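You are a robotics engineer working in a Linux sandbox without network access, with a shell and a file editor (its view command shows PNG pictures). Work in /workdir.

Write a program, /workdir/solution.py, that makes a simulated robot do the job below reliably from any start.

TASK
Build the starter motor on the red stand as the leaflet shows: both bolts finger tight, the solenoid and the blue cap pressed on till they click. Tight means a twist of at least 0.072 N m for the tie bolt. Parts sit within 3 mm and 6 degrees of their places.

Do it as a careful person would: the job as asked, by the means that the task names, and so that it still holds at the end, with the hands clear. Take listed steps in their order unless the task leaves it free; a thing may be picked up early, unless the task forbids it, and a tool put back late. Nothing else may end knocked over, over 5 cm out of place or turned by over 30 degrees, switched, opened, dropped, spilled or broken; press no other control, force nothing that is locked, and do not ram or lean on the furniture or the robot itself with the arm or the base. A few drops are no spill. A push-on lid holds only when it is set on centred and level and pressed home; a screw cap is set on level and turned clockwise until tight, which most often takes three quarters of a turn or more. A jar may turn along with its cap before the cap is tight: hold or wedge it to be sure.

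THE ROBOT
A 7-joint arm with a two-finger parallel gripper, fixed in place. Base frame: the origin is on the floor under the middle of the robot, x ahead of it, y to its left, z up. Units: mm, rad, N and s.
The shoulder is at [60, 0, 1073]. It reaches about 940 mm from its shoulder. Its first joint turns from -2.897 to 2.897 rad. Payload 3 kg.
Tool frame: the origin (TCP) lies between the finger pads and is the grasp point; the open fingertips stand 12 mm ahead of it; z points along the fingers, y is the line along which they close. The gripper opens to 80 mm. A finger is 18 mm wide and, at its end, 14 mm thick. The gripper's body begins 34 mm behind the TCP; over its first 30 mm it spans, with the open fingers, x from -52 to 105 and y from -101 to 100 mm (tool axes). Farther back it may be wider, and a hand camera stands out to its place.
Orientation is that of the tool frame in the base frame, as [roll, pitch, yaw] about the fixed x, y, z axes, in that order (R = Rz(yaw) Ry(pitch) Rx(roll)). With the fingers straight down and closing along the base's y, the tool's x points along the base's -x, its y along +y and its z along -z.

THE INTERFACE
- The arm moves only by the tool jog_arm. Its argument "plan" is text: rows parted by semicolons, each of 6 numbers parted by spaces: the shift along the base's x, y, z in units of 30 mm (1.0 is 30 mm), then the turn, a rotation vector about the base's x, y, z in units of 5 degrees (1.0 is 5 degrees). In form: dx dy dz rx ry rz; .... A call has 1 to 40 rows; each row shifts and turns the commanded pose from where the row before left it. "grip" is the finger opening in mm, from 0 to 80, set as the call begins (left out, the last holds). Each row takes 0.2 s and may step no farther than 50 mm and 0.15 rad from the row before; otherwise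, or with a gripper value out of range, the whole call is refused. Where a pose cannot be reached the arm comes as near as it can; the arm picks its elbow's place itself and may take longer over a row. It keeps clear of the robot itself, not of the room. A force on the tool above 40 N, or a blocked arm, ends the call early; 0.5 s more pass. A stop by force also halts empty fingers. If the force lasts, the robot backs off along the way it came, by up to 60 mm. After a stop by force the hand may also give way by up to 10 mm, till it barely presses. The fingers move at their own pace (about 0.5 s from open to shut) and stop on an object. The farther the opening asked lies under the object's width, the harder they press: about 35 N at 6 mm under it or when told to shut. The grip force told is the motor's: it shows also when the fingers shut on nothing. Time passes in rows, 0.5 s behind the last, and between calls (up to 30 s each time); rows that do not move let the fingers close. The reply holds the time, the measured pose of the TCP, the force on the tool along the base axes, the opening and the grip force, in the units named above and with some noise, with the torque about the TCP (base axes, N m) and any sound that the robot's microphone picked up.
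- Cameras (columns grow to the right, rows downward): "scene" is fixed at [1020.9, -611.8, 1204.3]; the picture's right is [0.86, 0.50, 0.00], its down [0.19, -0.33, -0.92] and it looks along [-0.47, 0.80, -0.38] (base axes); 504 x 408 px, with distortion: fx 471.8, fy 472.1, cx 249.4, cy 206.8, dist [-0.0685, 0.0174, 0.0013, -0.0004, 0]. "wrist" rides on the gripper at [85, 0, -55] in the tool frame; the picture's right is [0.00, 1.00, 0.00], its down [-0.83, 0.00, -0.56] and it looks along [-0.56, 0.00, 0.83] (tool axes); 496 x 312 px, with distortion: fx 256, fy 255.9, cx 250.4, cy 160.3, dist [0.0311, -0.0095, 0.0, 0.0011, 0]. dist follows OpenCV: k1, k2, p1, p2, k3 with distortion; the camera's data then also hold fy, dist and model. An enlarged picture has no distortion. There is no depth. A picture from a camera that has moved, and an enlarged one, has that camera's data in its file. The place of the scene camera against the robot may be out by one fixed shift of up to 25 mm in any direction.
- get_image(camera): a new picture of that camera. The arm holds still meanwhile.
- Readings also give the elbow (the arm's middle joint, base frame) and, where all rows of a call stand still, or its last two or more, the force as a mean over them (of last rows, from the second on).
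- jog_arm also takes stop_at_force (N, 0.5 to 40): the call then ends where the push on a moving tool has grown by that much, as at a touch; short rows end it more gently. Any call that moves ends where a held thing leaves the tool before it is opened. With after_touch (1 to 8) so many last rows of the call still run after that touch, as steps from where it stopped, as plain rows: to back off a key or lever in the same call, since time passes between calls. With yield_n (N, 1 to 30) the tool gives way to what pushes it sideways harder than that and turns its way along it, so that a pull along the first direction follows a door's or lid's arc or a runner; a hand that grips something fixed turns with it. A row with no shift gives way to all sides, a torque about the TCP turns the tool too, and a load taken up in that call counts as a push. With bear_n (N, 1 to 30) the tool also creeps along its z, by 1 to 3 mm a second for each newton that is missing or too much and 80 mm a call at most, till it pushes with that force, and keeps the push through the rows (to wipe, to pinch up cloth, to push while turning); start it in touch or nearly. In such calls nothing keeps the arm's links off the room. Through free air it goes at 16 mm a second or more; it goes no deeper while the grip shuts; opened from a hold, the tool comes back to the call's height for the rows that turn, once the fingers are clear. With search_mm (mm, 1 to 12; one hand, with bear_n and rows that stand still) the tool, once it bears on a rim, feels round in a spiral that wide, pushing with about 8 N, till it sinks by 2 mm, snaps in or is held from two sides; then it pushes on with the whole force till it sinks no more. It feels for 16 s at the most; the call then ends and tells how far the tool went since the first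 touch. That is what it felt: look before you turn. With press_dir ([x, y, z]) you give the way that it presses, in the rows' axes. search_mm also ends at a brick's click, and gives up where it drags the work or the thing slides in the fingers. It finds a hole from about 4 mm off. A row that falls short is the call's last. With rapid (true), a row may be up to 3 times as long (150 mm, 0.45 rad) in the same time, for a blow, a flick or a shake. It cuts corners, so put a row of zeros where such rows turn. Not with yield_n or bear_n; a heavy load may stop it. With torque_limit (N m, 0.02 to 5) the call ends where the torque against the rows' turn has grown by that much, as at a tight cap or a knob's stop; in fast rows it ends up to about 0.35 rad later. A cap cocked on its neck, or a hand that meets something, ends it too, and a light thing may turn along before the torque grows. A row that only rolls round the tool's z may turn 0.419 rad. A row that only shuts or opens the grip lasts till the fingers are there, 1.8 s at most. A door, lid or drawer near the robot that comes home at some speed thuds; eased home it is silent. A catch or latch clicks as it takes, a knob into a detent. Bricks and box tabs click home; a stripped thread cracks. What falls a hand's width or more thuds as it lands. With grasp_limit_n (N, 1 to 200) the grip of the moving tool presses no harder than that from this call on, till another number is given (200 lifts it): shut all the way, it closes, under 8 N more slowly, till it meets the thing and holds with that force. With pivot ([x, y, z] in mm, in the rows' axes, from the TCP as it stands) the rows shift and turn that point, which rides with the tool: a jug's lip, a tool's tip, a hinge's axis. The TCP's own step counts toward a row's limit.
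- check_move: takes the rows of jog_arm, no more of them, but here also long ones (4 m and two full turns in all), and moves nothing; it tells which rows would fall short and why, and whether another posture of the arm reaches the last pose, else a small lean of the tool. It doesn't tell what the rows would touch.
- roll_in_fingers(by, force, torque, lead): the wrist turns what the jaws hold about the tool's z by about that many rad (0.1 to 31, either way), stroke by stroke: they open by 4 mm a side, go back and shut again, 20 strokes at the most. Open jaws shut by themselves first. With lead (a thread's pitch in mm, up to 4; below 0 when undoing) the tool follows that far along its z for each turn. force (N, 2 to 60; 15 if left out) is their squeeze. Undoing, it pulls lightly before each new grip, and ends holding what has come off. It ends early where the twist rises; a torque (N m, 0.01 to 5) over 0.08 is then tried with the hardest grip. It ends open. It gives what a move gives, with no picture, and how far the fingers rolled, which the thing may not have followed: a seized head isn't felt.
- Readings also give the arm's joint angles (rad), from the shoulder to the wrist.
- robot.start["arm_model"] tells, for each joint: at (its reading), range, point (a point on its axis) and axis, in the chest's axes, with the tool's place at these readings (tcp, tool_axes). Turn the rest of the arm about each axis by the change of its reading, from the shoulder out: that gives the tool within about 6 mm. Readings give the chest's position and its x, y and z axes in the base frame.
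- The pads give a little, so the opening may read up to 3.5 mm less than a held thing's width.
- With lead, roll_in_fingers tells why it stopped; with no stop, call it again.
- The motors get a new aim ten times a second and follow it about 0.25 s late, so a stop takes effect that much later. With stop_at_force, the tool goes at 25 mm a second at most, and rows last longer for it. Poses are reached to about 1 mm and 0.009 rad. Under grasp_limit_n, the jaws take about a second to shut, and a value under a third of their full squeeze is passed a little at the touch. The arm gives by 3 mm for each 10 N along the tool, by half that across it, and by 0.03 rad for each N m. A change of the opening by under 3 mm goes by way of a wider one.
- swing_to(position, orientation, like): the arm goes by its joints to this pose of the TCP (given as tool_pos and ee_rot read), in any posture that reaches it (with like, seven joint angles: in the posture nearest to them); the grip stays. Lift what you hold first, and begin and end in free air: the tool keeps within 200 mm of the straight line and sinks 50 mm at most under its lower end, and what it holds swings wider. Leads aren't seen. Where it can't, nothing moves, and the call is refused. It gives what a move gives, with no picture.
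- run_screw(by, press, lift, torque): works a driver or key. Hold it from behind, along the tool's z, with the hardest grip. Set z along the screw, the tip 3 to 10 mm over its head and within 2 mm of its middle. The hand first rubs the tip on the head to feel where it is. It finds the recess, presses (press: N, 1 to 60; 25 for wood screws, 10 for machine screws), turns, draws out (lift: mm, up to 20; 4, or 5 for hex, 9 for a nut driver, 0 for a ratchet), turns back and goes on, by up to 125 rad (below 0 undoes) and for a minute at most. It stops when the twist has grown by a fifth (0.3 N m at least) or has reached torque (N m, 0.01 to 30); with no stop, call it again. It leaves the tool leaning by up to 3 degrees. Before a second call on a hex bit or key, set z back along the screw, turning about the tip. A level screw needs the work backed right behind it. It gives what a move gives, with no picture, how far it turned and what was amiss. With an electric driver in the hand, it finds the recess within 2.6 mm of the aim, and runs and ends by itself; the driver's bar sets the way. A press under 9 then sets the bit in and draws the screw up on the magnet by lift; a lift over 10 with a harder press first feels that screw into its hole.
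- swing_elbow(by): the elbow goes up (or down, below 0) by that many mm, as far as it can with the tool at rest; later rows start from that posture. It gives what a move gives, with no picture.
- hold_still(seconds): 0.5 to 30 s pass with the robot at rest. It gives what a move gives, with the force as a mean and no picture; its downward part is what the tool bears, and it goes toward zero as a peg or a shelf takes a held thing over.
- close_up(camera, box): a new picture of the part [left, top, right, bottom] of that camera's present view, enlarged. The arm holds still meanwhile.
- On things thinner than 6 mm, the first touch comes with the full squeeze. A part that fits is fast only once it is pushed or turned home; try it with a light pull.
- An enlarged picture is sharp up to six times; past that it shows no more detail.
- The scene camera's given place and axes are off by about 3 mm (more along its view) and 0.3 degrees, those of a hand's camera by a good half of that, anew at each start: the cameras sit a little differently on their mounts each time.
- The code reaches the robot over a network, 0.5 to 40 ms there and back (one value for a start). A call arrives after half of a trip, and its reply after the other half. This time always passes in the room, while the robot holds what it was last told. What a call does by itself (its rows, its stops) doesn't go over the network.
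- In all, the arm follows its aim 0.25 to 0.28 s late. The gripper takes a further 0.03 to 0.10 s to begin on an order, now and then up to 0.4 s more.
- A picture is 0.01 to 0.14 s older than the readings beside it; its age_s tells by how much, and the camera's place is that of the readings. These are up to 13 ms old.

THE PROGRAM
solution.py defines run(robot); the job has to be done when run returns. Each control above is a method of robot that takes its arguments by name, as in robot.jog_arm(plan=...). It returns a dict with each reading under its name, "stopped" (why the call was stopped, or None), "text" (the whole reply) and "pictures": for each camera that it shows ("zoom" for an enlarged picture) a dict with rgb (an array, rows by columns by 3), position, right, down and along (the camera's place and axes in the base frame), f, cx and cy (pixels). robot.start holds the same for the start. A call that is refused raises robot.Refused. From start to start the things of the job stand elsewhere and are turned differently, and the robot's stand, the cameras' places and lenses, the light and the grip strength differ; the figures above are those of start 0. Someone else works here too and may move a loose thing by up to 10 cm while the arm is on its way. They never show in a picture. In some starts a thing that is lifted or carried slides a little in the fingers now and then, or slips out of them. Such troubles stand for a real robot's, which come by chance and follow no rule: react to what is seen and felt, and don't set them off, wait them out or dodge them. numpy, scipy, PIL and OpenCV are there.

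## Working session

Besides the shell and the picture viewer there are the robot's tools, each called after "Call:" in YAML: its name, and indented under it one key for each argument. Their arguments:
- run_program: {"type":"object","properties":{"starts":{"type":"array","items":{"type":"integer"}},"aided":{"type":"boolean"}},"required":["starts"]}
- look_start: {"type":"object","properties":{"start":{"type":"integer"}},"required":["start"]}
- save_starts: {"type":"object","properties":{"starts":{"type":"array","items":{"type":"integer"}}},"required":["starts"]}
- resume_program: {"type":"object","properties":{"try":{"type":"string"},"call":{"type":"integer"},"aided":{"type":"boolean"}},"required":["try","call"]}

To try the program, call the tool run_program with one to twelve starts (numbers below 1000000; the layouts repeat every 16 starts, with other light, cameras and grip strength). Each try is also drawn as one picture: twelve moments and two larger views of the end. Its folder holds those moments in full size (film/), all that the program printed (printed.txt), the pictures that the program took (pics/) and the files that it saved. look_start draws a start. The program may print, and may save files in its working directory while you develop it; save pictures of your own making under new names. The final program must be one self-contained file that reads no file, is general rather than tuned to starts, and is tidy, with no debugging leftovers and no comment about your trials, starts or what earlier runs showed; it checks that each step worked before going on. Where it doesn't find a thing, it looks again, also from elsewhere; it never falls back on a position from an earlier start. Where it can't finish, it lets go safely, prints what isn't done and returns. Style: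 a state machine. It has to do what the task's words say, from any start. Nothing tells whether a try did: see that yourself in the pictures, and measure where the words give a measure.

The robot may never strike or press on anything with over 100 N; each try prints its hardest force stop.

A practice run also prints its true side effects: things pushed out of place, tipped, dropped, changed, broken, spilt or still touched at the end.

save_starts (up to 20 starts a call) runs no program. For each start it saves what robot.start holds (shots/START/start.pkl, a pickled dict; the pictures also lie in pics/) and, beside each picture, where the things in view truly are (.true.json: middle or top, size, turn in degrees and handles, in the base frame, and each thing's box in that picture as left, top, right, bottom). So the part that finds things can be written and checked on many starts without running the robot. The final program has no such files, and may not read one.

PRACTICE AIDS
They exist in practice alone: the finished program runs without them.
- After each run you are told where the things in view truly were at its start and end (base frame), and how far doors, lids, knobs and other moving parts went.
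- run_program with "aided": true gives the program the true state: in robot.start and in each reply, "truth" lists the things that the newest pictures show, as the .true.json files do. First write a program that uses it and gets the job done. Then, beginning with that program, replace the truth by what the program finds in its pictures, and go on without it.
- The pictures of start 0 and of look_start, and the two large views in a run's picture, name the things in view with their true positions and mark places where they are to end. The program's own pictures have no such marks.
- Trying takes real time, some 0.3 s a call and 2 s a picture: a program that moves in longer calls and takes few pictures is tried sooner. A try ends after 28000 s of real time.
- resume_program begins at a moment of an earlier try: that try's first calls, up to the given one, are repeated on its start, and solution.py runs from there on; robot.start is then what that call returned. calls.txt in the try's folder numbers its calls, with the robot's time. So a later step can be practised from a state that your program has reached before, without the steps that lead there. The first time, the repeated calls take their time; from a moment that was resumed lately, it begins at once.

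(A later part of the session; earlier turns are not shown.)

```bash
cd /workdir; cat src/c_vision* src/d_arm*
```

```text
# ---------------------------------------------------------------------------- pictures

def sample(image, pixels):
    flat = pixels.reshape(-1, 2).astype(np.float32)
    padded = np.vstack([flat, np.zeros((1024 - len(flat) % 1024, 2), np.float32)])
    values = cv2.remap(image, padded.reshape(-1, 1024, 2), None, cv2.INTER_LINEAR,
                       borderMode=cv2.BORDER_REPLICATE)
    return values.reshape(len(padded), -1)[:len(flat)].reshape(pixels.shape[:-1] + image.shape[2:])


def peaks(image, count, apart):
    """The values and pixels of an image's highest peaks."""
    image, found = image.copy(), []
    for _ in range(count):
        _, value, _, pixel = cv2.minMaxLoc(image)
        found.append((value, pixel))
        cv2.circle(image, pixel, apart, -1, -1)
    return found


def edge_field(tones):
    """Per pixel: the edge's strength (0 to 1) times the cos and sin of twice its normal's angle."""
    gx = cv2.Sobel(tones, cv2.CV_32F, 1, 0, scale=1 / 8)
    gy = cv2.Sobel(tones, cv2.CV_32F, 0, 1, scale=1 / 8)
    mean = np.full(3, 1 / 3, np.float32)
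    cos, sin = (gx * gx - gy * gy) @ mean, (2 * gx * gy) @ mean
    return np.dstack([cos, sin]) / (np.hypot(cos, sin)[..., None] + 0.02 ** 2)


class Picture:
    """An enlarged picture with its camera's pose; mount corrects that pose."""

    def __init__(self, data, mount=np.eye(4), screens=()):
        self.rgb, self.f = data['rgb'], data['f']
        self.middle = np.array([data['cx'], data['cy']])
        self.told = shift(*data['position'])
        axes = np.column_stack([data['right'], data['down'], data['along']])
        self.told[:3, :3] = Rotation.from_matrix(axes).as_matrix()
        self.pose = self.told @ mount
        self.screens = list(screens)

    @property
    def eye(self):
        return self.pose[:3, 3]

    def pixels(self, in_camera):
        return self.middle + self.f * in_camera[..., :2] / np.maximum(in_camera[..., 2:], 1)

    def project(self, points):
        return self.pixels(apply(inv(self.pose), points))

    def on_level(self, pixels, z):
        """Where the pixels' rays meet the level plane at height z."""
        flat = (np.asarray(pixels, float) - self.middle) / self.f
        rays = flat @ self.pose[:3, :2].T + self.pose[:3, 2]
        return self.eye + rays * (z - self.eye[2]) / np.minimum(rays[..., 2:], -0.05)

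    def holds(self, pixels, margin=3):
        limit = np.array(self.rgb.shape[1::-1]) - 1 - margin
        return ((pixels > margin) & (pixels < limit)).all(-1)

    def scale_at(self, points):
        """Pixels per mm."""
        return self.f / np.maximum((points - self.eye) @ self.pose[:3, 2], 1)

    @cached_property
    def tones(self):
        """Logarithmic colours, in which an edge is as plain in the shade as in the light."""
        return np.log(cv2.GaussianBlur(self.rgb.astype(np.float32), (0, 0), 0.9) + 25)

    @cached_property
    def edges(self):
        return edge_field(self.tones)

    @cached_property
    def hues(self):
        """Per pixel: how much redder than green it is, and how much greener than blue."""
        return self.tones[..., :2] - self.tones[..., 1:]

    def mask(self, shapes):
        """The pixels that show the convex hulls of these sets of points."""
        mask = np.zeros(self.rgb.shape[:2], np.uint8)
        for points in shapes:
            if (self.scale_at(points) < self.f).all():
                cv2.fillConvexPoly(mask, cv2.convexHull(self.project(points).astype(np.int32)), 1)
        return mask

    def keep_new_edges(self, earlier, level, known):
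        """Wipes out the edges that an earlier picture from here shows too, and those of known shapes."""
        pixels = np.dstack(np.indices(self.rgb.shape[:2])[::-1])
        there = earlier.project(self.on_level(pixels, level))
        new, old = (np.sqrt(strength / (1 - strength))
                    for strength in (norm(self.edges, axis=2), sample(norm(earlier.edges, axis=2), there)))
        old[(self.mask(known) > 0) | ~earlier.holds(there)] = 100
        gain = new - cv2.dilate(old, np.ones((5, 5)))
        self.edges = self.edges * np.clip(1.5 * gain - 0.4, 0, 1)[..., None]

    def outline(self, solids, pose, gap):
        back = inv(pose)
        screens = [(others, back @ where) for others, where in self.screens]
        points, directions = outline(solids, apply(back, self.eye), gap, screens)
        pixels = self.project(apply(pose, points))
        along = self.project(apply(pose, points + 0.1 * directions)) - pixels
        lengths = norm(along, axis=1) + 1e-9
        normals = along[:, ::-1] * (1, -1) / lengths[:, None]
        evenly = np.diff(np.floor(np.cumsum(lengths / (0.1 * self.scale_at(apply(pose, points)).max(initial=0.1)))), prepend=0) > 0
        keep = self.holds(pixels) & evenly
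        return points[keep], pixels[keep], normals[keep]

    def agreement(self, pixels, normals, blur=0):
        """How well the picture's edges run across the normals at these pixels (-1 to 1)."""
        edges = cv2.GaussianBlur(self.edges, (0, 0), blur) if blur else self.edges
        nx, ny = normals.T
        return (sample(edges, pixels) * np.c_[nx * nx - ny * ny, 2 * nx * ny]).sum(-1)

    def nearest_edges(self, pixels, normals, reach):
        """The way along each normal to the likeliest edge (pixels), and that edge's weight."""
        steps = np.arange(-np.ceil(reach) - 2.5, np.ceil(reach) + 3)
        tones = sample(self.tones, pixels[:, None] + normals[:, None] * steps[:, None])
        slope = np.sqrt((np.diff(tones, axis=1) ** 2).mean(2))
        before, here, after = slope[:, :-2], slope[:, 1:-1], slope[:, 2:]
        offsets = steps[1:-2] + 0.5
        merit = np.sqrt(here) * ((here >= before) & (here > after)) * np.exp(-(offsets / reach) ** 2)
        best = np.arange(len(pixels)), merit.argmax(1)
        before, here, after = before[best], here[best], after[best]
        fraction = 0.5 * (after - before) / np.maximum(2 * here - before - after, 1e-6)
        weights = here ** 2 / (here ** 2 + 0.025 ** 2) * (merit[best] > 0)
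        return offsets[best[1]] + np.clip(fraction, -1, 1), weights


def edge_equations(picture, solids, pose, reach, gap):
    """Normal equations for the twist of a thing, in its own frame, that lays it on the edges."""
    points, pixels, normals = picture.outline(solids, pose, gap)
    if len(points) < 10:
        return np.zeros((6, 6)), np.zeros(6)
    scale = picture.scale_at(apply(pose, points)).mean()
    reach = max(reach * scale, 1.2)
    offsets, weights = picture.nearest_edges(pixels, normals, reach)
    weights = weights / (1 + (offsets / (0.7 * reach)) ** 2) ** 2
    nudges = np.diag([1e-2] * 3 + [1e-4] * 3)
    rates = np.column_stack([
        ((picture.project(apply(pose @ twist(nudge), points)) - pixels) * normals).sum(1) / nudge.sum()
        for nudge in nudges])
    return rates.T @ (rates * weights[:, None]) / 20, rates.T @ (offsets * weights) / 20


def fit(pictures, solids, pose, freedom, gap=0.8, reaches=(1.2, 0.8, 0.5, 0.35, 0.25), about=None):
    """Refines a pose. freedom: how far it may be off, as a twist in the frame about, or its own."""
    stiffness = 1 / (np.array(freedom, float) ** 2 + 1e-12)
    link = np.eye(6) if about is None else twist_map(inv(pose) @ about)
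    moved = np.zeros(6)
    for reach in reaches:
        a, b = map(sum, zip(*(edge_equations(picture, solids, pose, reach, gap) for picture in pictures)))
        step = np.linalg.solve(link.T @ a @ link + np.diag(stiffness), link.T @ b - stiffness * moved)
        moved += step
        pose = pose @ twist(link @ step)
    return pose


def likeness(pictures, solids, pose, gap=0.8):
    """The share of a thing's outline that the pictures show at this pose."""
    marks = np.concatenate([p.agreement(*p.outline(solids, pose, gap)[1:]) for p in pictures])
    return marks.sum() / (len(marks) + 10)


LEVEL = np.eye(3)[:2]


def best_shift(pictures, solids, pose, span, axes=LEVEL, gap=1.5):
    """The best pose on a grid of shifts along two base axes, and before it its score."""
    steps = np.linspace(-span, span, max(21, int(span)) if span > 3 else 9 if span else 1)
    shifts = np.array(list(itertools.product(steps, steps))) @ axes
    total, count = np.zeros(len(shifts)), 10
    for picture in pictures:
        points, _, normals = picture.outline(solids, pose, gap)
        blur = picture.scale_at(pose[:3, 3]) * span / len(steps)
        pixels = picture.project(apply(pose, points) + shifts[:, None])
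        total, count = total + picture.agreement(pixels, normals, blur).sum(1), count + len(points)
    return total.max() / count, shift(*shifts[total.argmax()]) @ pose


def best_of(scored):
    return max(scored, key=lambda option: option[0])


def search(pictures, solids, pose, span, yaws=(0,), axes=LEVEL, gap=1.5):
    """The best pose on a grid of shifts and of turns about the thing's own axis."""
    return best_of(best_shift(pictures, solids, pose @ turn('z', yaw), span, axes, gap) for yaw in yaws)[1]


def find_near(pictures, kind, pose, span, gap=0.8):
    """The part of this kind that stands within span of the pose, however it is turned."""
    yaws = kind.yaws
    angular = kind.period and not kind.keyed and gap < 1
    body = kind.solids[:1] if kind.keyed else kind.solids[:2]
    pose = search(pictures, body, pose, span, yaws[::2] if angular else (0,), gap=2 * gap)
    if span > 5:
        pose = search(pictures, body, pose, span / 5, gap=2 * gap)
    if kind.keyed or angular:
        pose = search(pictures[:2], kind.solids, pose, 0.6 * (gap < 1), yaws[::1 + (gap > 1)], gap=3 * gap)
    pose = fit(pictures, kind.solids, pose, (2, 2, 0, 0, 0, kind.spin), gap, (0.7, 0.4, 0.25))
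    return Thing(kind, pose, likeness(pictures, kind.solids, pose, gap))


def refit(pictures, kind, pose, span=1.6):
    """The part of this kind that stands about as the pose says."""
    yaws = np.arange(-12, 13, 2) if kind.keyed else kind.yaws
    part = Thing(kind, search(pictures, kind.solids, pose, span, yaws))
    lean = 0.01 * (kind is not BOLT_HEAD)
    part.pose = fit(pictures, kind.solids, part.pose, (1, 1, 1, lean, lean, kind.spin), about=part.neck)
    part.score = likeness(pictures, kind.solids, part.pose)
    return part


def likeliest(things):
    return max(things, key=lambda thing: thing.score)


def find_fallen(pictures, kind, poses):
    """The part of this kind that lies or leans about as one of the poses says."""
    rough = [best_shift(pictures, kind.solids, pose, 8, gap=2.5) for pose in poses]
    swing, found = min(0.15, 6 / kind.height), []
    for _, pose in sorted(rough, key=lambda option: -option[0])[:8]:
        if kind.period:
            pose = search(pictures, kind.solids, pose, 1.5, np.linspace(0, kind.period, 12, False), gap=2)
        pose = fit(pictures, kind.solids, pose, (3, 3, 3, swing, swing, 2 * kind.spin), 1.2,
                   (2.5, 2, 1.5, 1, 0.7, 0.4, 0.25), pose @ shift(z=kind.height / 2))
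        found.append(Thing(kind, pose, likeness(pictures, kind.solids, pose)))
    return likeliest(found)


def cocked_poses(kind, seat):
    """Poses in which a part may have caught on its way down to its seat."""
    lean = min(20, 400 / kind.height)
    for height in np.linspace(kind.entry, 0, 2 + int(kind.entry / 6)):
        yield seat @ shift(z=height)
    for share, yaw in itertools.product((0.5, 1, 1.7), range(0, 360, 45)):
        yield seat @ shift(z=kind.entry) @ turn('z', yaw) @ turn('y', share * lean) @ turn('z', -yaw)


def find_in_hand(pictures, part, hand):
    """The pose of a part in the fingers, in which it may have spun, slid down or swung."""
    kind, up, across = part.kind, np.array([0.0, 0.0, 1.0]), hand[:3, 1]
    yaws = np.arange(-12, 13, 3) if kind.period and kind is not CAN else (0,)
    if kind is BOLT:
        yaws = np.arange(-30, 30, 6)
    spin = 0.03 * bool(kind.period)
    pose = search(pictures, kind.solids, shift(z=-5) @ part.pose, 7, yaws, np.array([up, 0.2 * across]))
    pose = fit(pictures, kind.solids, pose, (0.5, 0.5, 0.5, 0.01, 0.01, spin), about=shift(*hand[:3, 3]))
    found = [(likeness(pictures, kind.solids, pose), pose)]
    if found[0][0] < 0.42:
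        swings = [best_shift(pictures, kind.solids, hand @ turn('y', tilt) @ inv(hand) @ part.pose, 9,
                             np.array([up, 0.6 * np.cross(across, up)]))
                  for tilt in np.arange(-30, 30, min(4, 150 / kind.height))]
        for _, pose in sorted(swings, key=lambda swing: -swing[0])[:4]:
            pose = search(pictures, kind.solids, pose, 0, yaws)
            pose = fit(pictures, kind.solids, pose, (1, 1, 1, 0.02, 0.04, 0.02), about=hand)
            found.append((likeness(pictures, kind.solids, pose) - 0.07, pose))
    return best_of(found)[1]


def twist_map(pose):
    """The matrix that carries a small twist from a frame into the frame that pose is given in."""
    axes, origin = pose[:3, :3], pose[:3, 3]
    return np.block([[axes, np.cross(origin, axes.T).T], [np.zeros((3, 3)), axes]])


def fit_mount(pictures, solids, pose):
    """Fits an upright thing together with the way in which the camera sits on the hand."""
    stiffness = 1 / np.array([20, 20, 20, 1e-6, 1e-6, 0.1, 3, 3, 3, 0.005, 0.005, 0.005]) ** 2
    moved = np.zeros(12)
    for span in (10, 3, 0, 0, 0):
        matrix, vector = np.diag(stiffness), -stiffness * moved
        for picture in pictures:
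            own = pose
            if span:
                own = search([picture], solids, pose, span, axes=picture.pose[:3, :2].T, gap=3)
                own = fit([picture], solids, own, (3, 3, 3, 0, 0, 0.03), 2, (1.2, 0.7, 0.4))
            a, b = edge_equations(picture, solids, own, 0.3, 1.2)
            apart = inv(pose) @ own
            b = b + a @ np.r_[apart[:3, 3], rotation_between(np.eye(4), apart)]
            link = np.hstack([np.eye(6), -twist_map(inv(pose) @ picture.pose)])
            matrix, vector = matrix + link.T @ a @ link, vector + link.T @ b
        step = np.linalg.solve(matrix, vector)
        moved += step
        pose = pose @ twist(step[:6])
        for picture in pictures:
            picture.pose = picture.pose @ twist(step[6:])
    return pose, inv(pictures[0].told) @ pictures[0].pose


class Chart:
    """A level grid of 1 mm cells on which pictures are laid."""

    def __init__(self, frame, x_range, y_range):
        self.frame = frame @ shift(x_range[0], y_range[0])
        self.size = np.array([np.ptp(x_range), np.ptp(y_range)])

    def lay(self, picture, image):
        """The image as it falls on the grid: the patch, its valid cells and its first cell."""
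        height, width = image.shape[:2]
        corners = np.array([(0, 0), (width, 0), (width, height), (0, height)], float)
        cells = apply(inv(self.frame), picture.on_level(corners, self.frame[2, 3]))[:, :2]
        low, high = (np.clip(v, -150, self.size + 150).astype(int) for v in (cells.min(0), cells.max(0)))
        lens = np.array([[picture.f, 0, picture.middle[0]], [0, picture.f, picture.middle[1]], [0, 0, 1]])
        warp = lens @ (inv(picture.pose) @ self.frame @ shift(*low))[:3, [0, 1, 3]]
        patch, valid = (cv2.warpPerspective(source, warp, tuple(np.maximum(high - low, 8)), borderMode=border,
                                            flags=cv2.INTER_LINEAR | cv2.WARP_INVERSE_MAP)
                        for source, border in ((image, cv2.BORDER_REPLICATE),
                                               (np.ones((height, width), np.float32), cv2.BORDER_CONSTANT)))
        return patch, valid, low

    def paste(self, patch, first, scale=1.0):
        return cv2.warpAffine(patch, np.c_[np.eye(2) * scale, first], tuple(self.size))

    def circle_scores(self, pictures, circle_sets):
        """For each set of circles (radius, height): how plainly it shows around each cell."""
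        sums = np.zeros((len(circle_sets), 2, *self.size[::-1]), np.float32)
        for picture in pictures:
            tones, valid, low = self.lay(picture, picture.tones)
            edges = edge_field(tones) * valid[..., None]
            eye = apply(inv(self.frame), picture.eye)
            for (total, seen), circles in zip(sums, circle_sets):
                for radius, height in circles:
                    scale = 1 - height / eye[2]
                    half = int(radius / scale) + 3
                    spots = np.arange(-half, half + 1) + 1j * np.arange(-half, half + 1)[:, None]
                    ring = np.exp(-(abs(spots) - radius / scale) ** 2)
                    ring = ring / ring.sum() * np.exp(2j * np.angle(spots))
                    score = cv2.filter2D(edges[..., 0], -1, ring.real) + cv2.filter2D(edges[..., 1], -1, ring.imag)
                    weight = cv2.blur(valid, ring.shape, borderType=cv2.BORDER_CONSTANT) ** 4
                    first = eye[:2] + (low - eye[:2]) * scale
                    total += self.paste(score * weight, first, scale)
                    seen += self.paste(weight, first, scale)
        return [total / (seen + 0.3 * len(circles)) for (total, seen), circles in zip(sums, circle_sets)]

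    def peaks(self, score, count, apart=14):
        """The poses of the highest peaks, with their scores."""
        return [(value, self.frame @ shift(*cell)) for value, cell in peaks(score, count, apart)]


def red_patches(picture):
    """Places within reach, at the stand's height, where the picture shows red; the largest first."""
    redness = picture.hues @ (1, -1.2)
    mask = (redness > np.median(redness) + 0.25).astype(np.uint8)
    _, _, stats, middles = cv2.connectedComponentsWithStats(cv2.morphologyEx(mask, cv2.MORPH_CLOSE, np.ones((5, 5))))
    places = picture.on_level(middles[1:], BENCH_HEIGHT + 35)
    areas = stats[1:, cv2.CC_STAT_AREA] / picture.scale_at(places) ** 2
    return [places[i] for i in np.argsort(-areas)
            if 2000 < areas[i] < 35000 and 300 < norm((places[i] - SHOULDER)[:2]) < 820]


# ---------------------------------------------------------------------------- the arm

SHOULDER = np.array([60.0, 0.0, 1073.0])
FINGERS_DOWN = np.diag([-1.0, 1.0, -1.0, 1.0])
CAMERA_PLACE = np.array([85.0, 0.0, -55.0])
CAMERA_SQUINT = 34.3    # between the fingers and the hand camera's axis
SETTLING_ROWS = 3
PAD_MIDDLE = 3          # ahead of the TCP


def attitude(heading, tilt=0.0):
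    """The hand with its camera facing the heading and its fingers tilted that way from plumb."""
    return turn('z', heading) @ turn('y', -tilt) @ FINGERS_DOWN


def bearing_of(point):
    return np.degrees(np.arctan2(point[1] - SHOULDER[1], point[0] - SHOULDER[0]))


def coordinates(hand):
    """The hand's place, its lean as a level rotation vector, and its heading.

    The heading is counted so that the last joint's stop is never crossed.
    """
    x, y, z = hand[:3, 2]
    lean = np.array([y, -x, 0]) * np.arctan2(np.hypot(x, y), -z) / (np.hypot(x, y) + 1e-12)
    middle = bearing_of(hand[:3, 3]) + 45
    heading = yaw_of(twist(np.r_[0, 0, 0, -lean]) @ hand @ FINGERS_DOWN)
    return np.r_[hand[:3, 3], np.degrees(lean[:2]), middle + wrap(heading - middle)]


def hand_at(place):
    return twist(np.r_[place[:3], np.radians(place[3:5]), 0]) @ attitude(place[5])


def heading_of(hand):
    return coordinates(hand)[5]


def posture(hand):
    """The likeliest posture of the arm at this pose of the hand.

    Returns the frame of the wrist joint (x up the forearm, y to its left), and the room
    that is left to the nearest limit, in mm or degrees; below 0 the pose is out of reach.
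    """
    across, along = hand[:3, 1], hand[:3, 2]
    last = bearing_of(hand[:3, 3]) - heading_of(hand) + np.arange(-90, 91, 3)
    left = np.outer(np.cos(np.radians(last)), across) + np.outer(np.sin(np.radians(last)), hand[:3, 0])
    offset = np.cross(left, along)
    wrist = apply(hand, (0, 0, -207)) + 88 * offset
    span, home = norm(SHOULDER - wrist, axis=1), unit(SHOULDER - wrist)
    up = unit((0, 0, 1) - home * home[:, 2:])
    side = np.cross(home, up)
    angle = np.arccos(np.clip((span ** 2 + 393 ** 2 - 327 ** 2) / (2 * span * 393), -1, 1)) + 0.21
    on_home, on_up, on_side = ((left * axis).sum(1) for axis in (home, up, side))
    sine = -on_home / np.tan(angle) / np.hypot(on_up, on_side)
    swivel = np.arcsin(np.clip(sine, -1, 1)) - np.arctan2(on_up, on_side)
    elbow = up * np.cos(swivel)[:, None] + side * np.sin(swivel)[:, None]
    forearm = home * np.cos(angle)[:, None] + elbow * np.sin(angle)[:, None]
    roll = np.degrees(np.arccos(np.clip((np.cross(home, elbow) * left).sum(1), -1, 1)))
    bend = np.degrees(np.arctan2((forearm * offset).sum(1), -forearm @ along))
    room = np.min([716 - span, span - 230, 50 - abs(np.degrees(swivel)), 140 - roll, bend + 26, 170 - bend,
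                   last + 198, 108 - last, 100 * (1 - abs(sine))], 0)
    best = np.argmin(20 * np.degrees(swivel) ** 2 + roll ** 2 + 1000 * np.maximum(3 - room, 0))
    frame = shift(*wrist[best])
    frame[:3, :3] = np.column_stack([forearm[best], left[best], np.cross(forearm[best], left[best])])
    return frame, room[best]


def reach_left(hand):
    return posture(hand)[1]


def finger_boxes(opening):
    inner = opening / 2
    return [box(-half, half, inner + near, inner + far, back, front, yaw)
            for half, near, far, back, front in ((9, 0, 14.5, -7, 12), (10.5, 7, 21, -16, -7),
                                                 (10.5, 12, 27, -34, -16))
            for yaw in (0, 180)]


def rows_along(corners, step):
    """Poses along the lines through the corners, eased at both ends if the steps are long."""
    places = np.array([coordinates(corner) for corner in corners])
    ways = np.diff(places, axis=0)
    rows = np.maximum(norm(ways[:, :3], axis=1) / step, (norm(ways[:, 3:5], axis=1) + abs(ways[:, 5])) / 6.5)
    marks = np.r_[0, np.cumsum(rows + 1e-6)]
    count = int(marks[-1]) + 1
    speeds = np.r_[0.3, 0.7, np.ones(count - 1), 0.7, 0.3] if step > 10 and count > 1 else np.ones(count)
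    return [hand_at(place) for place in interp1d(marks / marks[-1], places, axis=0)(
        np.minimum(np.cumsum(speeds) / speeds.sum(), 1))]


def stepped(pose, row):
    """The pose after a shift along the base axes and a turn about them."""
    result = twist(row) @ pose
    result[:3, 3] = pose[:3, 3] + row[:3]
    return result


def row_between(start, end):
    return np.r_[end[:3, 3] - start[:3, 3], rotation_between(start, end)]


def nearest_on_path(poses, pose):
    between = [stepped(start, share * row_between(start, end))
               for start, end in itertools.pairwise(poses) for share in np.linspace(0, 1, 11)]
    return min(between, key=lambda other: norm(row_between(other, pose) * (1, 1, 1, 50, 50, 50)))


class Arm:
    """Moves the hand. It keeps track of the pose aimed at, which the arm meets only roughly."""

    def __init__(self, robot):
        self.robot = robot
        self.aim, self.samples, self.sounds = None, 0, ''
        self.note(robot.hold_still(seconds=0.5), disturbed=True)

    def note(self, reply, path=(), disturbed=False):
        self.reply = reply
        roll, pitch, yaw = np.degrees(reply['ee_rot'])
        self.pose = shift(*reply['tool_pos']) @ turn('z', yaw) @ turn('y', pitch) @ turn('x', roll)
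        self.force = np.array(reply['ft_force'])
        self.opening = reply['gripper_width']
        self.sounds += f' {reply.get("heard") or ""}'.rstrip()
        if reply['stopped'] and "row's line" in reply['text'] and path:
            self.aim = nearest_on_path(path, self.pose)
        elif disturbed or reply['stopped'] or norm(self.pose[:3, 3] - self.aim[:3, 3]) > 15:
            self.aim, self.samples = self.pose.copy(), 0
        elif norm(self.force) < 5:
            self.samples = min(self.samples + 1, 12)
            self.aim = stepped(self.aim, row_between(self.aim, self.pose) / self.samples)
        return reply['stopped']

    def follow(self, poses, **options):
        """Runs through the poses, a row each. Returns why it stopped early, if it did."""
        for first in range(0, len(poses), 40):
            path = [self.aim, *poses[first:first + 40]]
            rows = [row_between(*pair) / np.repeat((30, np.radians(5)), 3) for pair in itertools.pairwise(path)]
            plan = '; '.join(' '.join(f'{value:.5f}' for value in row) for row in rows)
            self.aim = path[-1]
            if self.note(self.robot.jog_arm(plan=plan, **options), path):
                break
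        return self.reply['stopped']

    def move(self, *goals, step=35.0, **options):
        legs = [rows_along(ends, step) for ends in itertools.pairwise((self.aim, *goals))]
        return self.follow(sum(legs, []) + [goals[-1]] * SETTLING_ROWS, **options)

    def align(self, goal):
        """Goes to a near goal and corrects what the readings show to be missing sideways."""
        for _ in range(4):
            if self.move(goal):
                break
            miss = self.pose[:2, 3] - goal[:2, 3]
            if norm(miss) < 0.55:
                break
            self.aim = shift(*(0.6 * miss)) @ goal
        return self.reply['stopped']

    def rise(self, by, step=35.0, **options):
        return self.move(shift(z=by) @ self.aim, step=step, **options)

    def grip(self, opening, **options):
        self.follow([self.aim] * 2, grip=float(np.clip(opening, 0, 80)), **options)

    def raise_elbow(self):
        self.note(self.robot.swing_elbow(by=200), disturbed=True)


class HandCamera:
    def __init__(self, robot, arm):
        self.robot, self.arm = robot, arm
        self.whole = Picture(robot.get_image(camera='wrist')['pictures']['wrist'])
        self.on_hand = inv(arm.pose) @ self.whole.told
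        self.mount = np.eye(4)

    def shoot(self, points, most=6.0):
        """An enlarged picture that just holds the points, as far as they are in view."""
        size = np.array(self.whole.rgb.shape[1::-1], float)
        in_camera = apply(inv(self.arm.pose @ self.on_hand @ self.mount), np.reshape(points, (-1, 3)))
        pixels = np.clip(self.whole.pixels(in_camera), 0, size)
        most = min(most, 8 * max(in_camera[:, 2].mean(), 50) / self.whole.f)
        extent = size * np.clip((np.ptp(pixels, axis=0) / size).max() * 1.03, 1 / most, 0.98)
        corner = np.clip((pixels.min(0) + pixels.max(0) - extent) / 2, 0, size - extent)
        reply = self.robot.close_up(camera='wrist', box=[round(v) for v in (*corner, *(corner + extent))])
        fingers = (finger_boxes(self.arm.opening), self.arm.pose)
        return Picture(reply['pictures']['zoom'], self.mount, [fingers])


def viewpoint(target, heading, slant, distance, off_axis=8):
    """The hand's pose from which the camera sees the target at this slant from plumb."""
    hand = attitude(heading, slant + off_axis - CAMERA_SQUINT)
    eye = np.asarray(target) - attitude(heading, slant)[:3, 2] * distance
    return shift(*(eye - apply(hand, CAMERA_PLACE))) @ hand
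```

```bash
cd /workdir; cat src/e_bench*
```

```text
# ---------------------------------------------------------------------------- the bench

def box_points(solids, gap):
    """Points on the faces of boxes."""
    found = []
    for solid in solids:
        low, high = np.r_[solid.corners.min(0), solid.foot], np.r_[solid.corners.max(0), solid.top]
        grid = np.array(list(itertools.product(
            *(np.linspace(a, b, int((b - a) / gap) + 2) for a, b in zip(low, high)))))
        found.append(grid[((grid == low) | (grid == high)).any(1)])
    return np.vstack(found)


class Relief:
    """The heights of the things on the bench, once for each margin that is to be kept from them."""
    MARGINS = (0, 2, 4, 7, 12, 20, 32)

    def __init__(self, chart, clutter, hulls):
        self.floor, self.back, self.size = chart.frame[2, 3], inv(chart.frame), chart.size
        heights = clutter.copy()
        for hull in sorted((apply(self.back, hull) for hull in hulls), key=lambda hull: hull[:, 2].max()):
            cv2.fillConvexPoly(heights, cv2.convexHull(hull[:, :2].round().astype(np.int32)), int(hull[:, 2].max()))
        self.layers = np.zeros((*heights.shape, len(self.MARGINS)), np.int16)
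        for index, growth in enumerate(np.diff(self.MARGINS, prepend=0)):
            heights = cv2.dilate(heights, cv2.getStructuringElement(cv2.MORPH_ELLIPSE, (2 * growth + 1,) * 2))
            self.layers[..., index] = heights + self.MARGINS[index] * (heights > 0)

    def gaps(self, points):
        """For each point and margin: how far the point could sink."""
        local = apply(self.back, points)
        cells = np.clip(local[..., :2] + 0.5, 0, self.size - 1).astype(int)
        return local[..., 2:] - self.layers[cells[..., 1], cells[..., 0]]

    def gap(self, points, margin):
        return self.gaps(points)[..., self.MARGINS.index(margin)]

    def covers(self, points, margin):
        """Whether anything but the bare bench is under the points."""
        return self.gap(points * (1, 1, 0) + (0, 0, self.floor + 0.5), margin).min() < 0

    def nearness(self, points, least, wanted):
        """The cost of the points' keeping less than the wanted margin; infinite under the least."""
        kept = max(itertools.compress(self.MARGINS, self.gaps(points).min(0) > 0.6), default=-1)
        return np.inf if kept < least else 10 * max(1 - kept / wanted, 0) ** 2


class Bench:
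    """What is known of the bench and the things on it."""
    X_RANGE, Y_RANGE = (-560, 660), (-260, 400)     # the part that is searched, in the stand's frame

    def __init__(self, stand):
        self.stand, self.block, self.wood = stand, None, None
        self.chart = Chart(stand, self.X_RANGE, self.Y_RANGE)
        self.clutter = np.zeros(self.chart.size[::-1], np.uint8)    # heights, on the chart
        self.loose, self.fitted = [], []

    @property
    def height(self):
        return self.stand[2, 3]

    @property
    def hue(self):
        return -np.diff(self.wood)

    def fixtures(self):
        found = [([*STAND, STAND_FOOT], self.stand)]
        return found if self.block is None else [*found, (BLOCK, self.block)]

    def solids_near(self, point, distance, but=None):
        """What stands around a point, but for the thing at a pose, as (solids, pose)."""
        things = [(t.kind.solids, t.pose) for t in self.loose + self.fitted if t.pose is not but]
        near = [([s for s in solids if s.distance(apply(inv(pose), point)) < distance], pose)
                for solids, pose in self.fixtures() + things]
        return [(solids, pose) for solids, pose in near if solids]

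    def floors_at(self, point):
        """The heights of the surfaces on which a thing may stand there, the highest first."""
        found = [self.height]
        for solid, pose in ((STAND_FOOT, self.stand), (STAND[-1], self.stand), (BLOCK[0], self.block)):
            if pose is not None and solid.distance(np.r_[apply(inv(pose), point)[:2], solid.top - 1]) < 0:
                found.append(self.height + solid.top)
        return found[::-1]

    def relief(self, *without):
        hulls = [apply(pose, hull) for solids, pose in self.fixtures() for solid in solids for hull in solid.hulls()]
        hulls += [hull for thing in self.loose + self.fitted if thing not in without for hull in thing.hulls()]
        return Relief(self.chart, self.clutter, hulls)

    def free_spots(self, thing, count):
        """Places on the bare bench, within easy reach, at which a thing can be put down."""
        bare = self.relief().layers[..., 0] == 0
        room = cv2.distanceTransform(bare.astype(np.uint8), cv2.DIST_L2, 5)
        places = apply(self.chart.frame, np.dstack([*np.indices(bare.shape)[::-1], 0 * bare]))
        reach = norm((places - SHOULDER)[..., :2], axis=2)
        allowed = (380 < reach) & (reach < 660) & (apply(inv(self.stand), places)[..., 1] > -170)
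        way = norm(places - thing.pose[:3, 3], axis=2) + norm(places - self.stand[:3, 3], axis=2)
        return [pose[:3, 3] for _, pose in self.chart.peaks(np.minimum(room, 80) * allowed / (1 + way / 1500), count, 70)]

    def hue_fits(self, pictures, thing):
        body = thing.kind.solids[0]
        points = np.vstack([circle(0.85 * r, z) for r, z in body.section if r > body.radius / 2])
        hues = [np.median(sample(p.hues, p.project(apply(thing.pose, points))), 0) for p in pictures]
        allowed = 0.14 + 0.2 * norm(thing.kind.hue) ** 2
        return min(norm(hue - self.hue - thing.kind.hue) for hue in hues) < allowed

    def views_of(self, pictures, thing):
        """The pictures that hold the thing, the nearest first."""
        views = [p for p in pictures if p.holds(p.project(thing.middle), 10)]
        return sorted(views, key=lambda p: norm(p.eye - thing.middle))

    def has_room_for(self, thing):
        taken = [(other.middle, other.kind.solids[0].radius) for other in self.loose]
        taken += [(apply(self.stand, (*solid.at, 0)), solid.radius) for solid in STAND[:-1]]
        return all(norm((thing.middle - place)[:2]) > 0.7 * (radius + thing.kind.solids[0].radius)
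                   for place, radius in taken)

    def find_block(self, pictures):
        """Finds the wooden block by the armature that stands in it."""
        circles = [(r, z + ARMATURE.rests_at) for r, z in ARMATURE.marks]
        score, = self.chart.circle_scores(pictures, [circles])
        for _, pose in self.chart.peaks(score, 6):
            views = self.views_of(pictures, Thing(ARMATURE, pose @ shift(45, -35)))[:3]
            if views:
                pose = search(views, BLOCK, pose, 5, np.arange(-12, 13, 2), gap=4)
                pose = fit(views, BLOCK, pose, (3, 3, 0, 0, 0, 0.03), 3, (2, 1.2, 0.8))
                if likeness(views, BLOCK, pose, 3) > 0.4:
                    self.block = pose
                    self.loose += [Thing(ARMATURE, pose @ shift(z=ARMATURE.rests_at)),
                                   *(Thing(BOLT, pose @ shift(x, 0, BOLT.rests_at)) for x in BOLT_HOLES)]
                    return

    def find_things(self, pictures, wanted):
        """Adds those of the wanted parts (a list of kinds) that stand in the pictures."""
        kinds = [kind for kind in KINDS if kind in wanted]
        scores = self.chart.circle_scores(pictures, [[(r, z + k.rests_at) for r, z in k.marks] for k in kinds])
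        leads = [(value, kind, pose) for kind, score in zip(kinds, scores)
                 for value, pose in self.chart.peaks(score, 40) if value > 0.17]
        wanted, doubtful = list(wanted), []

        def admit(thing, least):
            if thing.score > least and thing.kind in wanted and self.has_room_for(thing):
                wanted.remove(thing.kind)
                self.loose.append(thing)

        for _, kind, pose in sorted(leads, key=lambda lead: -lead[0]):
            pose[2, 3] = self.height + kind.rests_at if kind.rests_at else self.floors_at(pose[:3, 3])[0]
            guess = Thing(kind, pose)
            views = self.views_of(pictures, guess)[:3]
            if (views and kind in wanted and sum(thing.kind is kind for thing in doubtful) < 9
                    and self.has_room_for(guess) and self.hue_fits(views, guess)):
                doubtful.append(find_near(views, kind, pose, 4, 1.5))
                admit(doubtful[-1], 0.62)
        for thing in sorted(doubtful, key=lambda thing: -thing.score):
            admit(thing, 0.28)

    def find_strays(self, picture, earlier, kind):
        """Poses in which a part of this kind would account for what is new in a picture."""
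        known = [hull for thing in self.loose + self.fitted for hull in thing.hulls()]
        known += [apply(hand, hull * (1.2, 0.92, 1.1)) for fingers, hand in picture.screens
                  for finger in fingers for hull in finger.hulls()]
        picture.keep_new_edges(earlier, self.height, known)
        picture.screens += [*self.fixtures(), *((thing.kind.solids[:1], thing.pose) for thing in self.fitted)]
        size = (kind.radius + kind.height / 5) * picture.f / (picture.eye[2] - self.height)
        news, found = cv2.GaussianBlur(norm(picture.edges, axis=2), (0, 0), size), []
        for (amount, pixel), floor in itertools.product(peaks(news, 2, int(3 * size)), self.height + np.array([0, 51])):
            place = picture.on_level(pixel, floor + min(kind.radius, kind.height / 2))
            if amount > 0.01 and self.floors_at(place)[0] > floor - 5:
                for rest in kind.rests:
                    yaws = np.linspace(0, 360, 16 + 2 * int(kind.height / 3), False)
                    if abs(rest[2, 2]) > 0.99:
                        yaws = kind.yaws[::5] if kind.keyed else (0,)
                    options = [best_shift([picture], kind.solids, shift(*place[:2], floor) @ turn('z', yaw) @ rest,
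                                          12 + kind.height / 4, gap=3) for yaw in yaws]
                    found += sorted(options, key=lambda option: -option[0])[:3]
        strays = [Thing(kind, pose, score) for score, pose in found]
        return [stray for stray in strays if not self.solids_near(stray.middle, -2)]

    def find_clutter(self, pictures):
        """Takes whatever else covers the back of the bench for an obstacle; the pale leaflet leans back."""
        votes = 0
        for picture in pictures:
            shapes = [thing.bounds(5) for thing in self.loose]
            shapes += [apply(pose, box_points([s], 500)) for solids, pose in picture.screens
                       for s in solids if isinstance(s, Prism)]
            wooden = norm(cv2.blur(picture.hues, (5, 5)) - self.hue, axis=2) < 0.09
            light = picture.tones[..., 2] > self.wood[2] - 0.15
            layers = (np.dstack([wooden, ~wooden, ~wooden & light]) * (1 - picture.mask(shapes)[..., None])).astype(np.float32)
            patch, valid, first = self.chart.lay(picture, layers)
            votes = votes + self.chart.paste(patch * valid[..., None], first)
        bare, covered, pale = np.moveaxis(votes, 2, 0)
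        mask = (covered > 3 * bare + 0.5).astype(np.uint8)
        mask[:100 - self.Y_RANGE[0]] = 0
        mask = cv2.morphologyEx(mask, cv2.MORPH_OPEN, np.ones((11, 11)))
        depth = cv2.morphologyEx(np.maximum.accumulate(mask), cv2.MORPH_CLOSE, np.ones((1, 61))).cumsum(0)
        upright = np.convolve((mask * (depth < 20) * (covered - 3 * pale)).sum(0), np.ones(41), 'same') > 0
        self.clutter = np.where(upright, TOOLBOX_HEIGHT * (depth > 0), np.minimum(LEAFLET_SLOPE * depth, 255)).astype(np.uint8)
```

```bash
cd /workdir; cat src/f_plan*
```

```text
# ---------------------------------------------------------------------------- planning

# The hand's body, the box on its back, the camera, the camera's stalk, the wrist, its handle and its plug.
HAND_POINTS = box_points([box(-19, 19, -101, 101, -100, -34), box(-25, 25, -85, 85, -100, -38),
                          box(-52, -21, -19, 19, -100, -56), box(74, 118, -16, 16, -95, -52),
                          box(21, 74, -7, 7, -105, -72), box(-45, 45, -35, 25, -200, -105),
                          box(-35, 35, -92, 45, -170, -105), box(-20, 20, 0, 105, -125, -100)], 9)
FOREARM_POINTS = np.array([
    *[(x, y, z) for x, z, _ in circle(52, 0) for y in range(-50, 131, 20)],
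    *[(x, y, z) for x in range(20, 300, 20) for y in np.linspace(-55, 135 - x / 4, 9) for z in (-55, 55)]])
AWKWARD = 30    # an errand's cost above which a detour is worth a thought


@cache
def finger_points(opening):
    return box_points(finger_boxes(opening), 4)


def arm_points(hand):
    return np.vstack([apply(hand, HAND_POINTS), apply(posture(hand)[0], FOREARM_POINTS)])


def lean_cost(lean):
    return lean / 16 + (lean / 35) ** 2


def finger_cost(relief, hand, opening):
    return relief.nearness(apply(hand, finger_points(opening)), 0, 5) / 2


def arm_cost(relief, hand):
    """How awkward this pose of the hand is; infinite if it is out of reach or touches something."""
    for points in (HAND_POINTS[::23], HAND_POINTS):
        body = apply(hand, points)
        cost = 2 * relief.nearness(body, 2, 16)
        if cost == np.inf or body[:, 2].min() < relief.floor + 4 or norm(apply(hand, (0, 0, -207)) - SHOULDER) > 805:
            return np.inf
    wrist, room = posture(hand)
    cost += 2 * relief.nearness(apply(wrist, FOREARM_POINTS), 7, 32) if room > 0 else np.inf
    aside = heading_of(hand) - bearing_of(hand[:3, 3])
    return cost + max(0, 25 - room) / 10 + lean_cost(180 - lean_of(hand)) + ((aside - 20) / 80) ** 2


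@dataclass
class Grip:
    cost: float
    band: Band
    hand: np.ndarray    # its pose in the part's frame


@cache
def grips_on(kind, standing):
    """The ways in which the fingers can hold a part, closing along its y."""
    found = []
    offsets = (0,) if standing else (0, -3, 3, -5, 5, -6, 6, -7, 7, -8, 8)
    for band in kind.bands[:1 if standing else None]:
        for tilt, share, offset in itertools.product(range(-90, 91, 5), (0, 0.5, 1), offsets):
            corner = 9 * abs(turn('y', tilt)[0]).sum()
            height = band.low + share * (band.high - band.low - 4) + corner
            hand = shift(offset, 0, height) @ attitude(0, tilt) @ shift(z=-PAD_MIDDLE)
            axis = apply(inv(hand), [(0, 0, z) for z in np.arange(band.low, band.high, 0.5)])
            contact = (abs(axis - (0, 0, PAD_MIDDLE)) < 9).all(1).sum() / 2
            around = apply(hand, np.vstack([HAND_POINTS, finger_points(band.width + 1)]))
            if contact >= 3 and min(solid.distance(around).min() for solid in kind.solids) > 0:
                x, _, z = inv(hand)[:3, 3] - CAMERA_PLACE
                foot_in_view = abs(np.degrees(np.arctan2(-x, z)) - CAMERA_SQUINT) < 30
                cost = 20 / contact + 2 * share + tilt % 2 + abs(offset) / 3 + 8 * (not foot_in_view)
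                found.append(Grip(cost, band, hand))
    return found


def skews_for(part):
    """The ways in which the hand may be askew as it shuts on a part, each with its cost."""
    rolls = (0, -6, 6, -12, 12) if part.stands and not part.kind.rests_at else (0,)
    asides = (0, -24, 24) if part.stands and part.kind.height < 15 else (0,)
    return [(abs(roll) + abs(aside) / 3, shift(y=aside) @ turn('x', roll)) for roll in rolls for aside in asides]


@dataclass
class Errand:
    """A plan to take a part and to set it down."""
    cost: float = np.inf
    part: Thing = None
    band: Band = None
    grip: np.ndarray = None     # the hand's pose in the part's frame
    skew: np.ndarray = None     # from there, the hand's pose as it takes the part
    opening: float = 0          # of the fingers as they come down
    place: np.ndarray = None    # the part's pose at the end
    final: bool = False         # whether that is on the motor


def plan_errand(relief, part, places, final=False):
    """The grip that serves best both for taking a part and for setting it at one of the places."""
    kind, known = part.kind, {}

    def placing_cost(hand, band):
        key = band.width, *hand.round(2).flat
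        if key not in known:
            hand = shift(z=band.drop * final) @ hand
            known[key] = arm_cost(relief, hand) + finger_cost(relief, hand, band.width + 6)
        return known[key]

    if not part.stands:
        headings = [(0, part.uphill + side) for side in (0, 180)]
    elif kind.flats:
        headings = [(0, flat + side) for flat in kind.flats for side in (-90, 90)]
    else:
        headings = [(4 * bool(heading % 15), heading) for heading in range(0, 360, 5)]
    options, skews = [], skews_for(part)
    for grip, (odd, heading) in itertools.product(grips_on(kind, part.stands), headings):
        hand = turn('z', heading) @ grip.hand
        if (lean := 180 - lean_of(part.pose @ hand)) < 62:
            options += [(grip.cost + odd + cost, lean_cost(lean), grip.band, hand, skew) for cost, skew in skews]
    best = Errand()
    for cost, leaning, band, hand, skew in sorted(options, key=lambda option: sum(option[:2])):
        if 2 * (cost + leaning) > best.cost:
            break
        taking = part.pose @ hand @ skew
        cost += 20 * sum(norm(rotation_between(taking, balked)) < 0.2 for balked in part.balked)
        if (cost := cost + arm_cost(relief, taking)) < best.cost:
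            width = band.width + 2 * abs(skew[1, 3])
            cost, opening = min((cost + finger_cost(relief, taking, width + play) + 12 / play, min(width + play, 80))
                                for play in (14, 6))
            for place in places if cost < best.cost else ():
                if (total := cost + placing_cost(place @ hand, band)) < best.cost:
                    best = Errand(total, part, band, hand, skew, opening, place, final)
    return best


def plan_fitting(bench, part, step):
    seat = bench.stand @ shift(*step.seat) @ shift(z=step.proud)
    seats = [seat @ turn('z', yaw) for yaw in range(0, 360, step.kind.period if step.kind.keyed else 15)]
    return plan_errand(bench.relief(part), part, seats, final=True)


def plan_parking(bench, part):
    """An errand that leaves a part, standing or lying as before, where it is easy to take."""
    rest = min(part.kind.rests, key=lambda rest: abs(lean_of(rest) - lean_of(part.pose)))
    spots, yaws = bench.free_spots(part, 3), range(0, 360, 30)
    if part.kind is ARMATURE and part.stands:
        spots, rest = [apply(bench.block, (*SPARE_HOLE, ARMATURE.rests_at))], np.eye(4)
    elif lean_of(rest) > 1:
        rest, yaws = rest @ turn('z', 180 - part.uphill), (120, 135, 150)
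    places = [shift(*spot) @ turn('z', bearing_of(spot) + yaw) @ rest
              for spot in spots for yaw in yaws if norm((spot - part.middle)[:2]) > 20]
    return plan_errand(bench.relief(part), part, places)


def plan_step(bench, step):
    """The errand that fits the step's part or, where that is awkward, makes it easier."""
    parts = [thing for thing in bench.loose if thing.kind is step.kind]
    plans = [(errand.cost, errand) for errand in (plan_fitting(bench, part, step) for part in parts)]
    if min(cost for cost, _ in plans) > AWKWARD:
        plans += [(errand.cost + AWKWARD - 5, errand) for errand in (plan_parking(bench, part) for part in parts)]
    if min(cost for cost, _ in plans) == np.inf:
        for other in bench.loose:
            if other not in parts and other.kind is not BOLT and norm(other.middle - parts[0].middle) < 130:
                errand = plan_parking(bench, other)
                plans.append((errand.cost + norm(other.middle - parts[0].middle), errand))
    return min(plans, key=lambda plan: plan[0])[1]


def walled_in(bench):
    """The loose parts that the motor, once it has grown, would keep the arm from."""
    later = copy.copy(bench)
    later.loose, later.fitted = list(bench.loose), list(bench.fitted)
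    for step in LEAFLET[len(bench.fitted):]:
        for part in [thing for thing in later.loose if thing.kind is step.kind]:
            behind = apply(inv(bench.stand), part.middle)[1] > 0 and not part.kind.rests_at
            if behind and len(later.fitted) > 7 and plan_fitting(later, part, step).cost > AWKWARD:
                yield part
            later.loose.remove(part)
        later.fitted.append(Thing(step.kind, bench.stand @ shift(*step.seat)))


def plan_view(bench, thing, heading, distance):
    """A pose of the hand, as near to this heading as may be, from which the camera sees a thing."""
    relief, target = bench.relief(), thing.neck[:3, 3] if thing.stands else thing.middle
    rim = circle(0.6 * thing.kind.radius, thing.top + 1) + (*target[:2], 0)
    options = sorted((abs(aside) / 30 + abs(slant - 22) / 10 + farther / 25, aside, slant, farther)
                     for aside in range(-180, 180, 20) for slant in range(-18, 53, 10) for farther in (0, 50, 110, 180))
    best = np.inf, None
    for cost, aside, slant, farther in options:
        if cost > best[0]:
            break
        view = viewpoint(target, heading + aside, slant, distance + farther)
        points = np.vstack([arm_points(view), apply(view, finger_points(80))])
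        if reach_left(view) > 8 and relief.gap(points, 12).min() > 5:
            rays = np.linspace(rim, apply(view, CAMERA_PLACE), 80)
            cost += 12 * (relief.gap(rays, 0) < 0).any(0).mean()
            best = min(best, (cost, view), key=lambda option: option[0])
    return best[1]


def at_height(pose, z):
    return shift(z=z - pose[2, 3]) @ pose


def lowest_heights(relief, track, points, margin):
    """For each pose of the hand: the TCP's least height at which the arm and these points keep the margin."""
    return np.array([hand[2, 3] - relief.gap(np.vstack([apply(hand, points), arm_points(hand)]), margin).min()
                     for hand in track])


def high_route(bench, start, goal):
    """The corners of a way for the empty hand: up, over everything, and down."""
    points = np.vstack([finger_points(0), finger_points(80)])[::5]
    level = lowest_heights(bench.relief(), [start, *rows_along((start, goal), 10)], points, 12).max() + 8
    if norm((goal - start)[:2, 3]) > 90:
        level = max(level, bench.height + 130)
    return [at_height(end, level) for end in (start, goal) if end[2, 3] < level] + [goal]


def low_route(bench, start, goal, part, held):
    """The rows of a way on which a carried part, should it fall, comes to the least harm."""
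    relief, load = bench.relief(part), Thing(part.kind, held).skin()
    points = np.vstack([finger_points(part.kind.bands[0].width)[::5], load])
    first, way = coordinates(start), coordinates(goal) - coordinates(start)
    across = np.r_[way[1], -way[0], 0, 0, 0, 0] / max(norm(way[:2]), 150)
    routes = []
    for aside, share in [(0, 0.5), *itertools.product((-160, -100, -50, 50, 100, 160), (0.15, 0.5, 0.9))]:
        track = [start, *rows_along((start, hand_at(first + share * way + aside * across), goal), 10)]
        heights = ndimage.maximum_filter1d(lowest_heights(relief, track, points, 7), 5) + 9
        heights[-1] = max(heights[-1], goal[2, 3])
        hurdles, count = ndimage.label([relief.covers(apply(hand, load), 12) for hand in track])
        for hurdle in range(1, count + 1):
            heights[hurdles == hurdle] = heights[hurdles == hurdle].max()
        route = [at_height(hand, z) for hand, z in zip(track, heights)]
        strays = (min(apply(inv(bench.stand), hand[:3, 3])[1] for hand in route[len(route) // 4:]) < -190
                  or min(map(reach_left, route[::3])) < -2)
        routes.append((strays, (heights - start[2, 3] + 25 + 150 * (hurdles > 0)).sum(), route))
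    route = min(routes, key=lambda option: option[:2])[2]
    return [row for leg in ((start, route[0]), route, (route[-1], goal)) for row in rows_along(leg, 22)]
```

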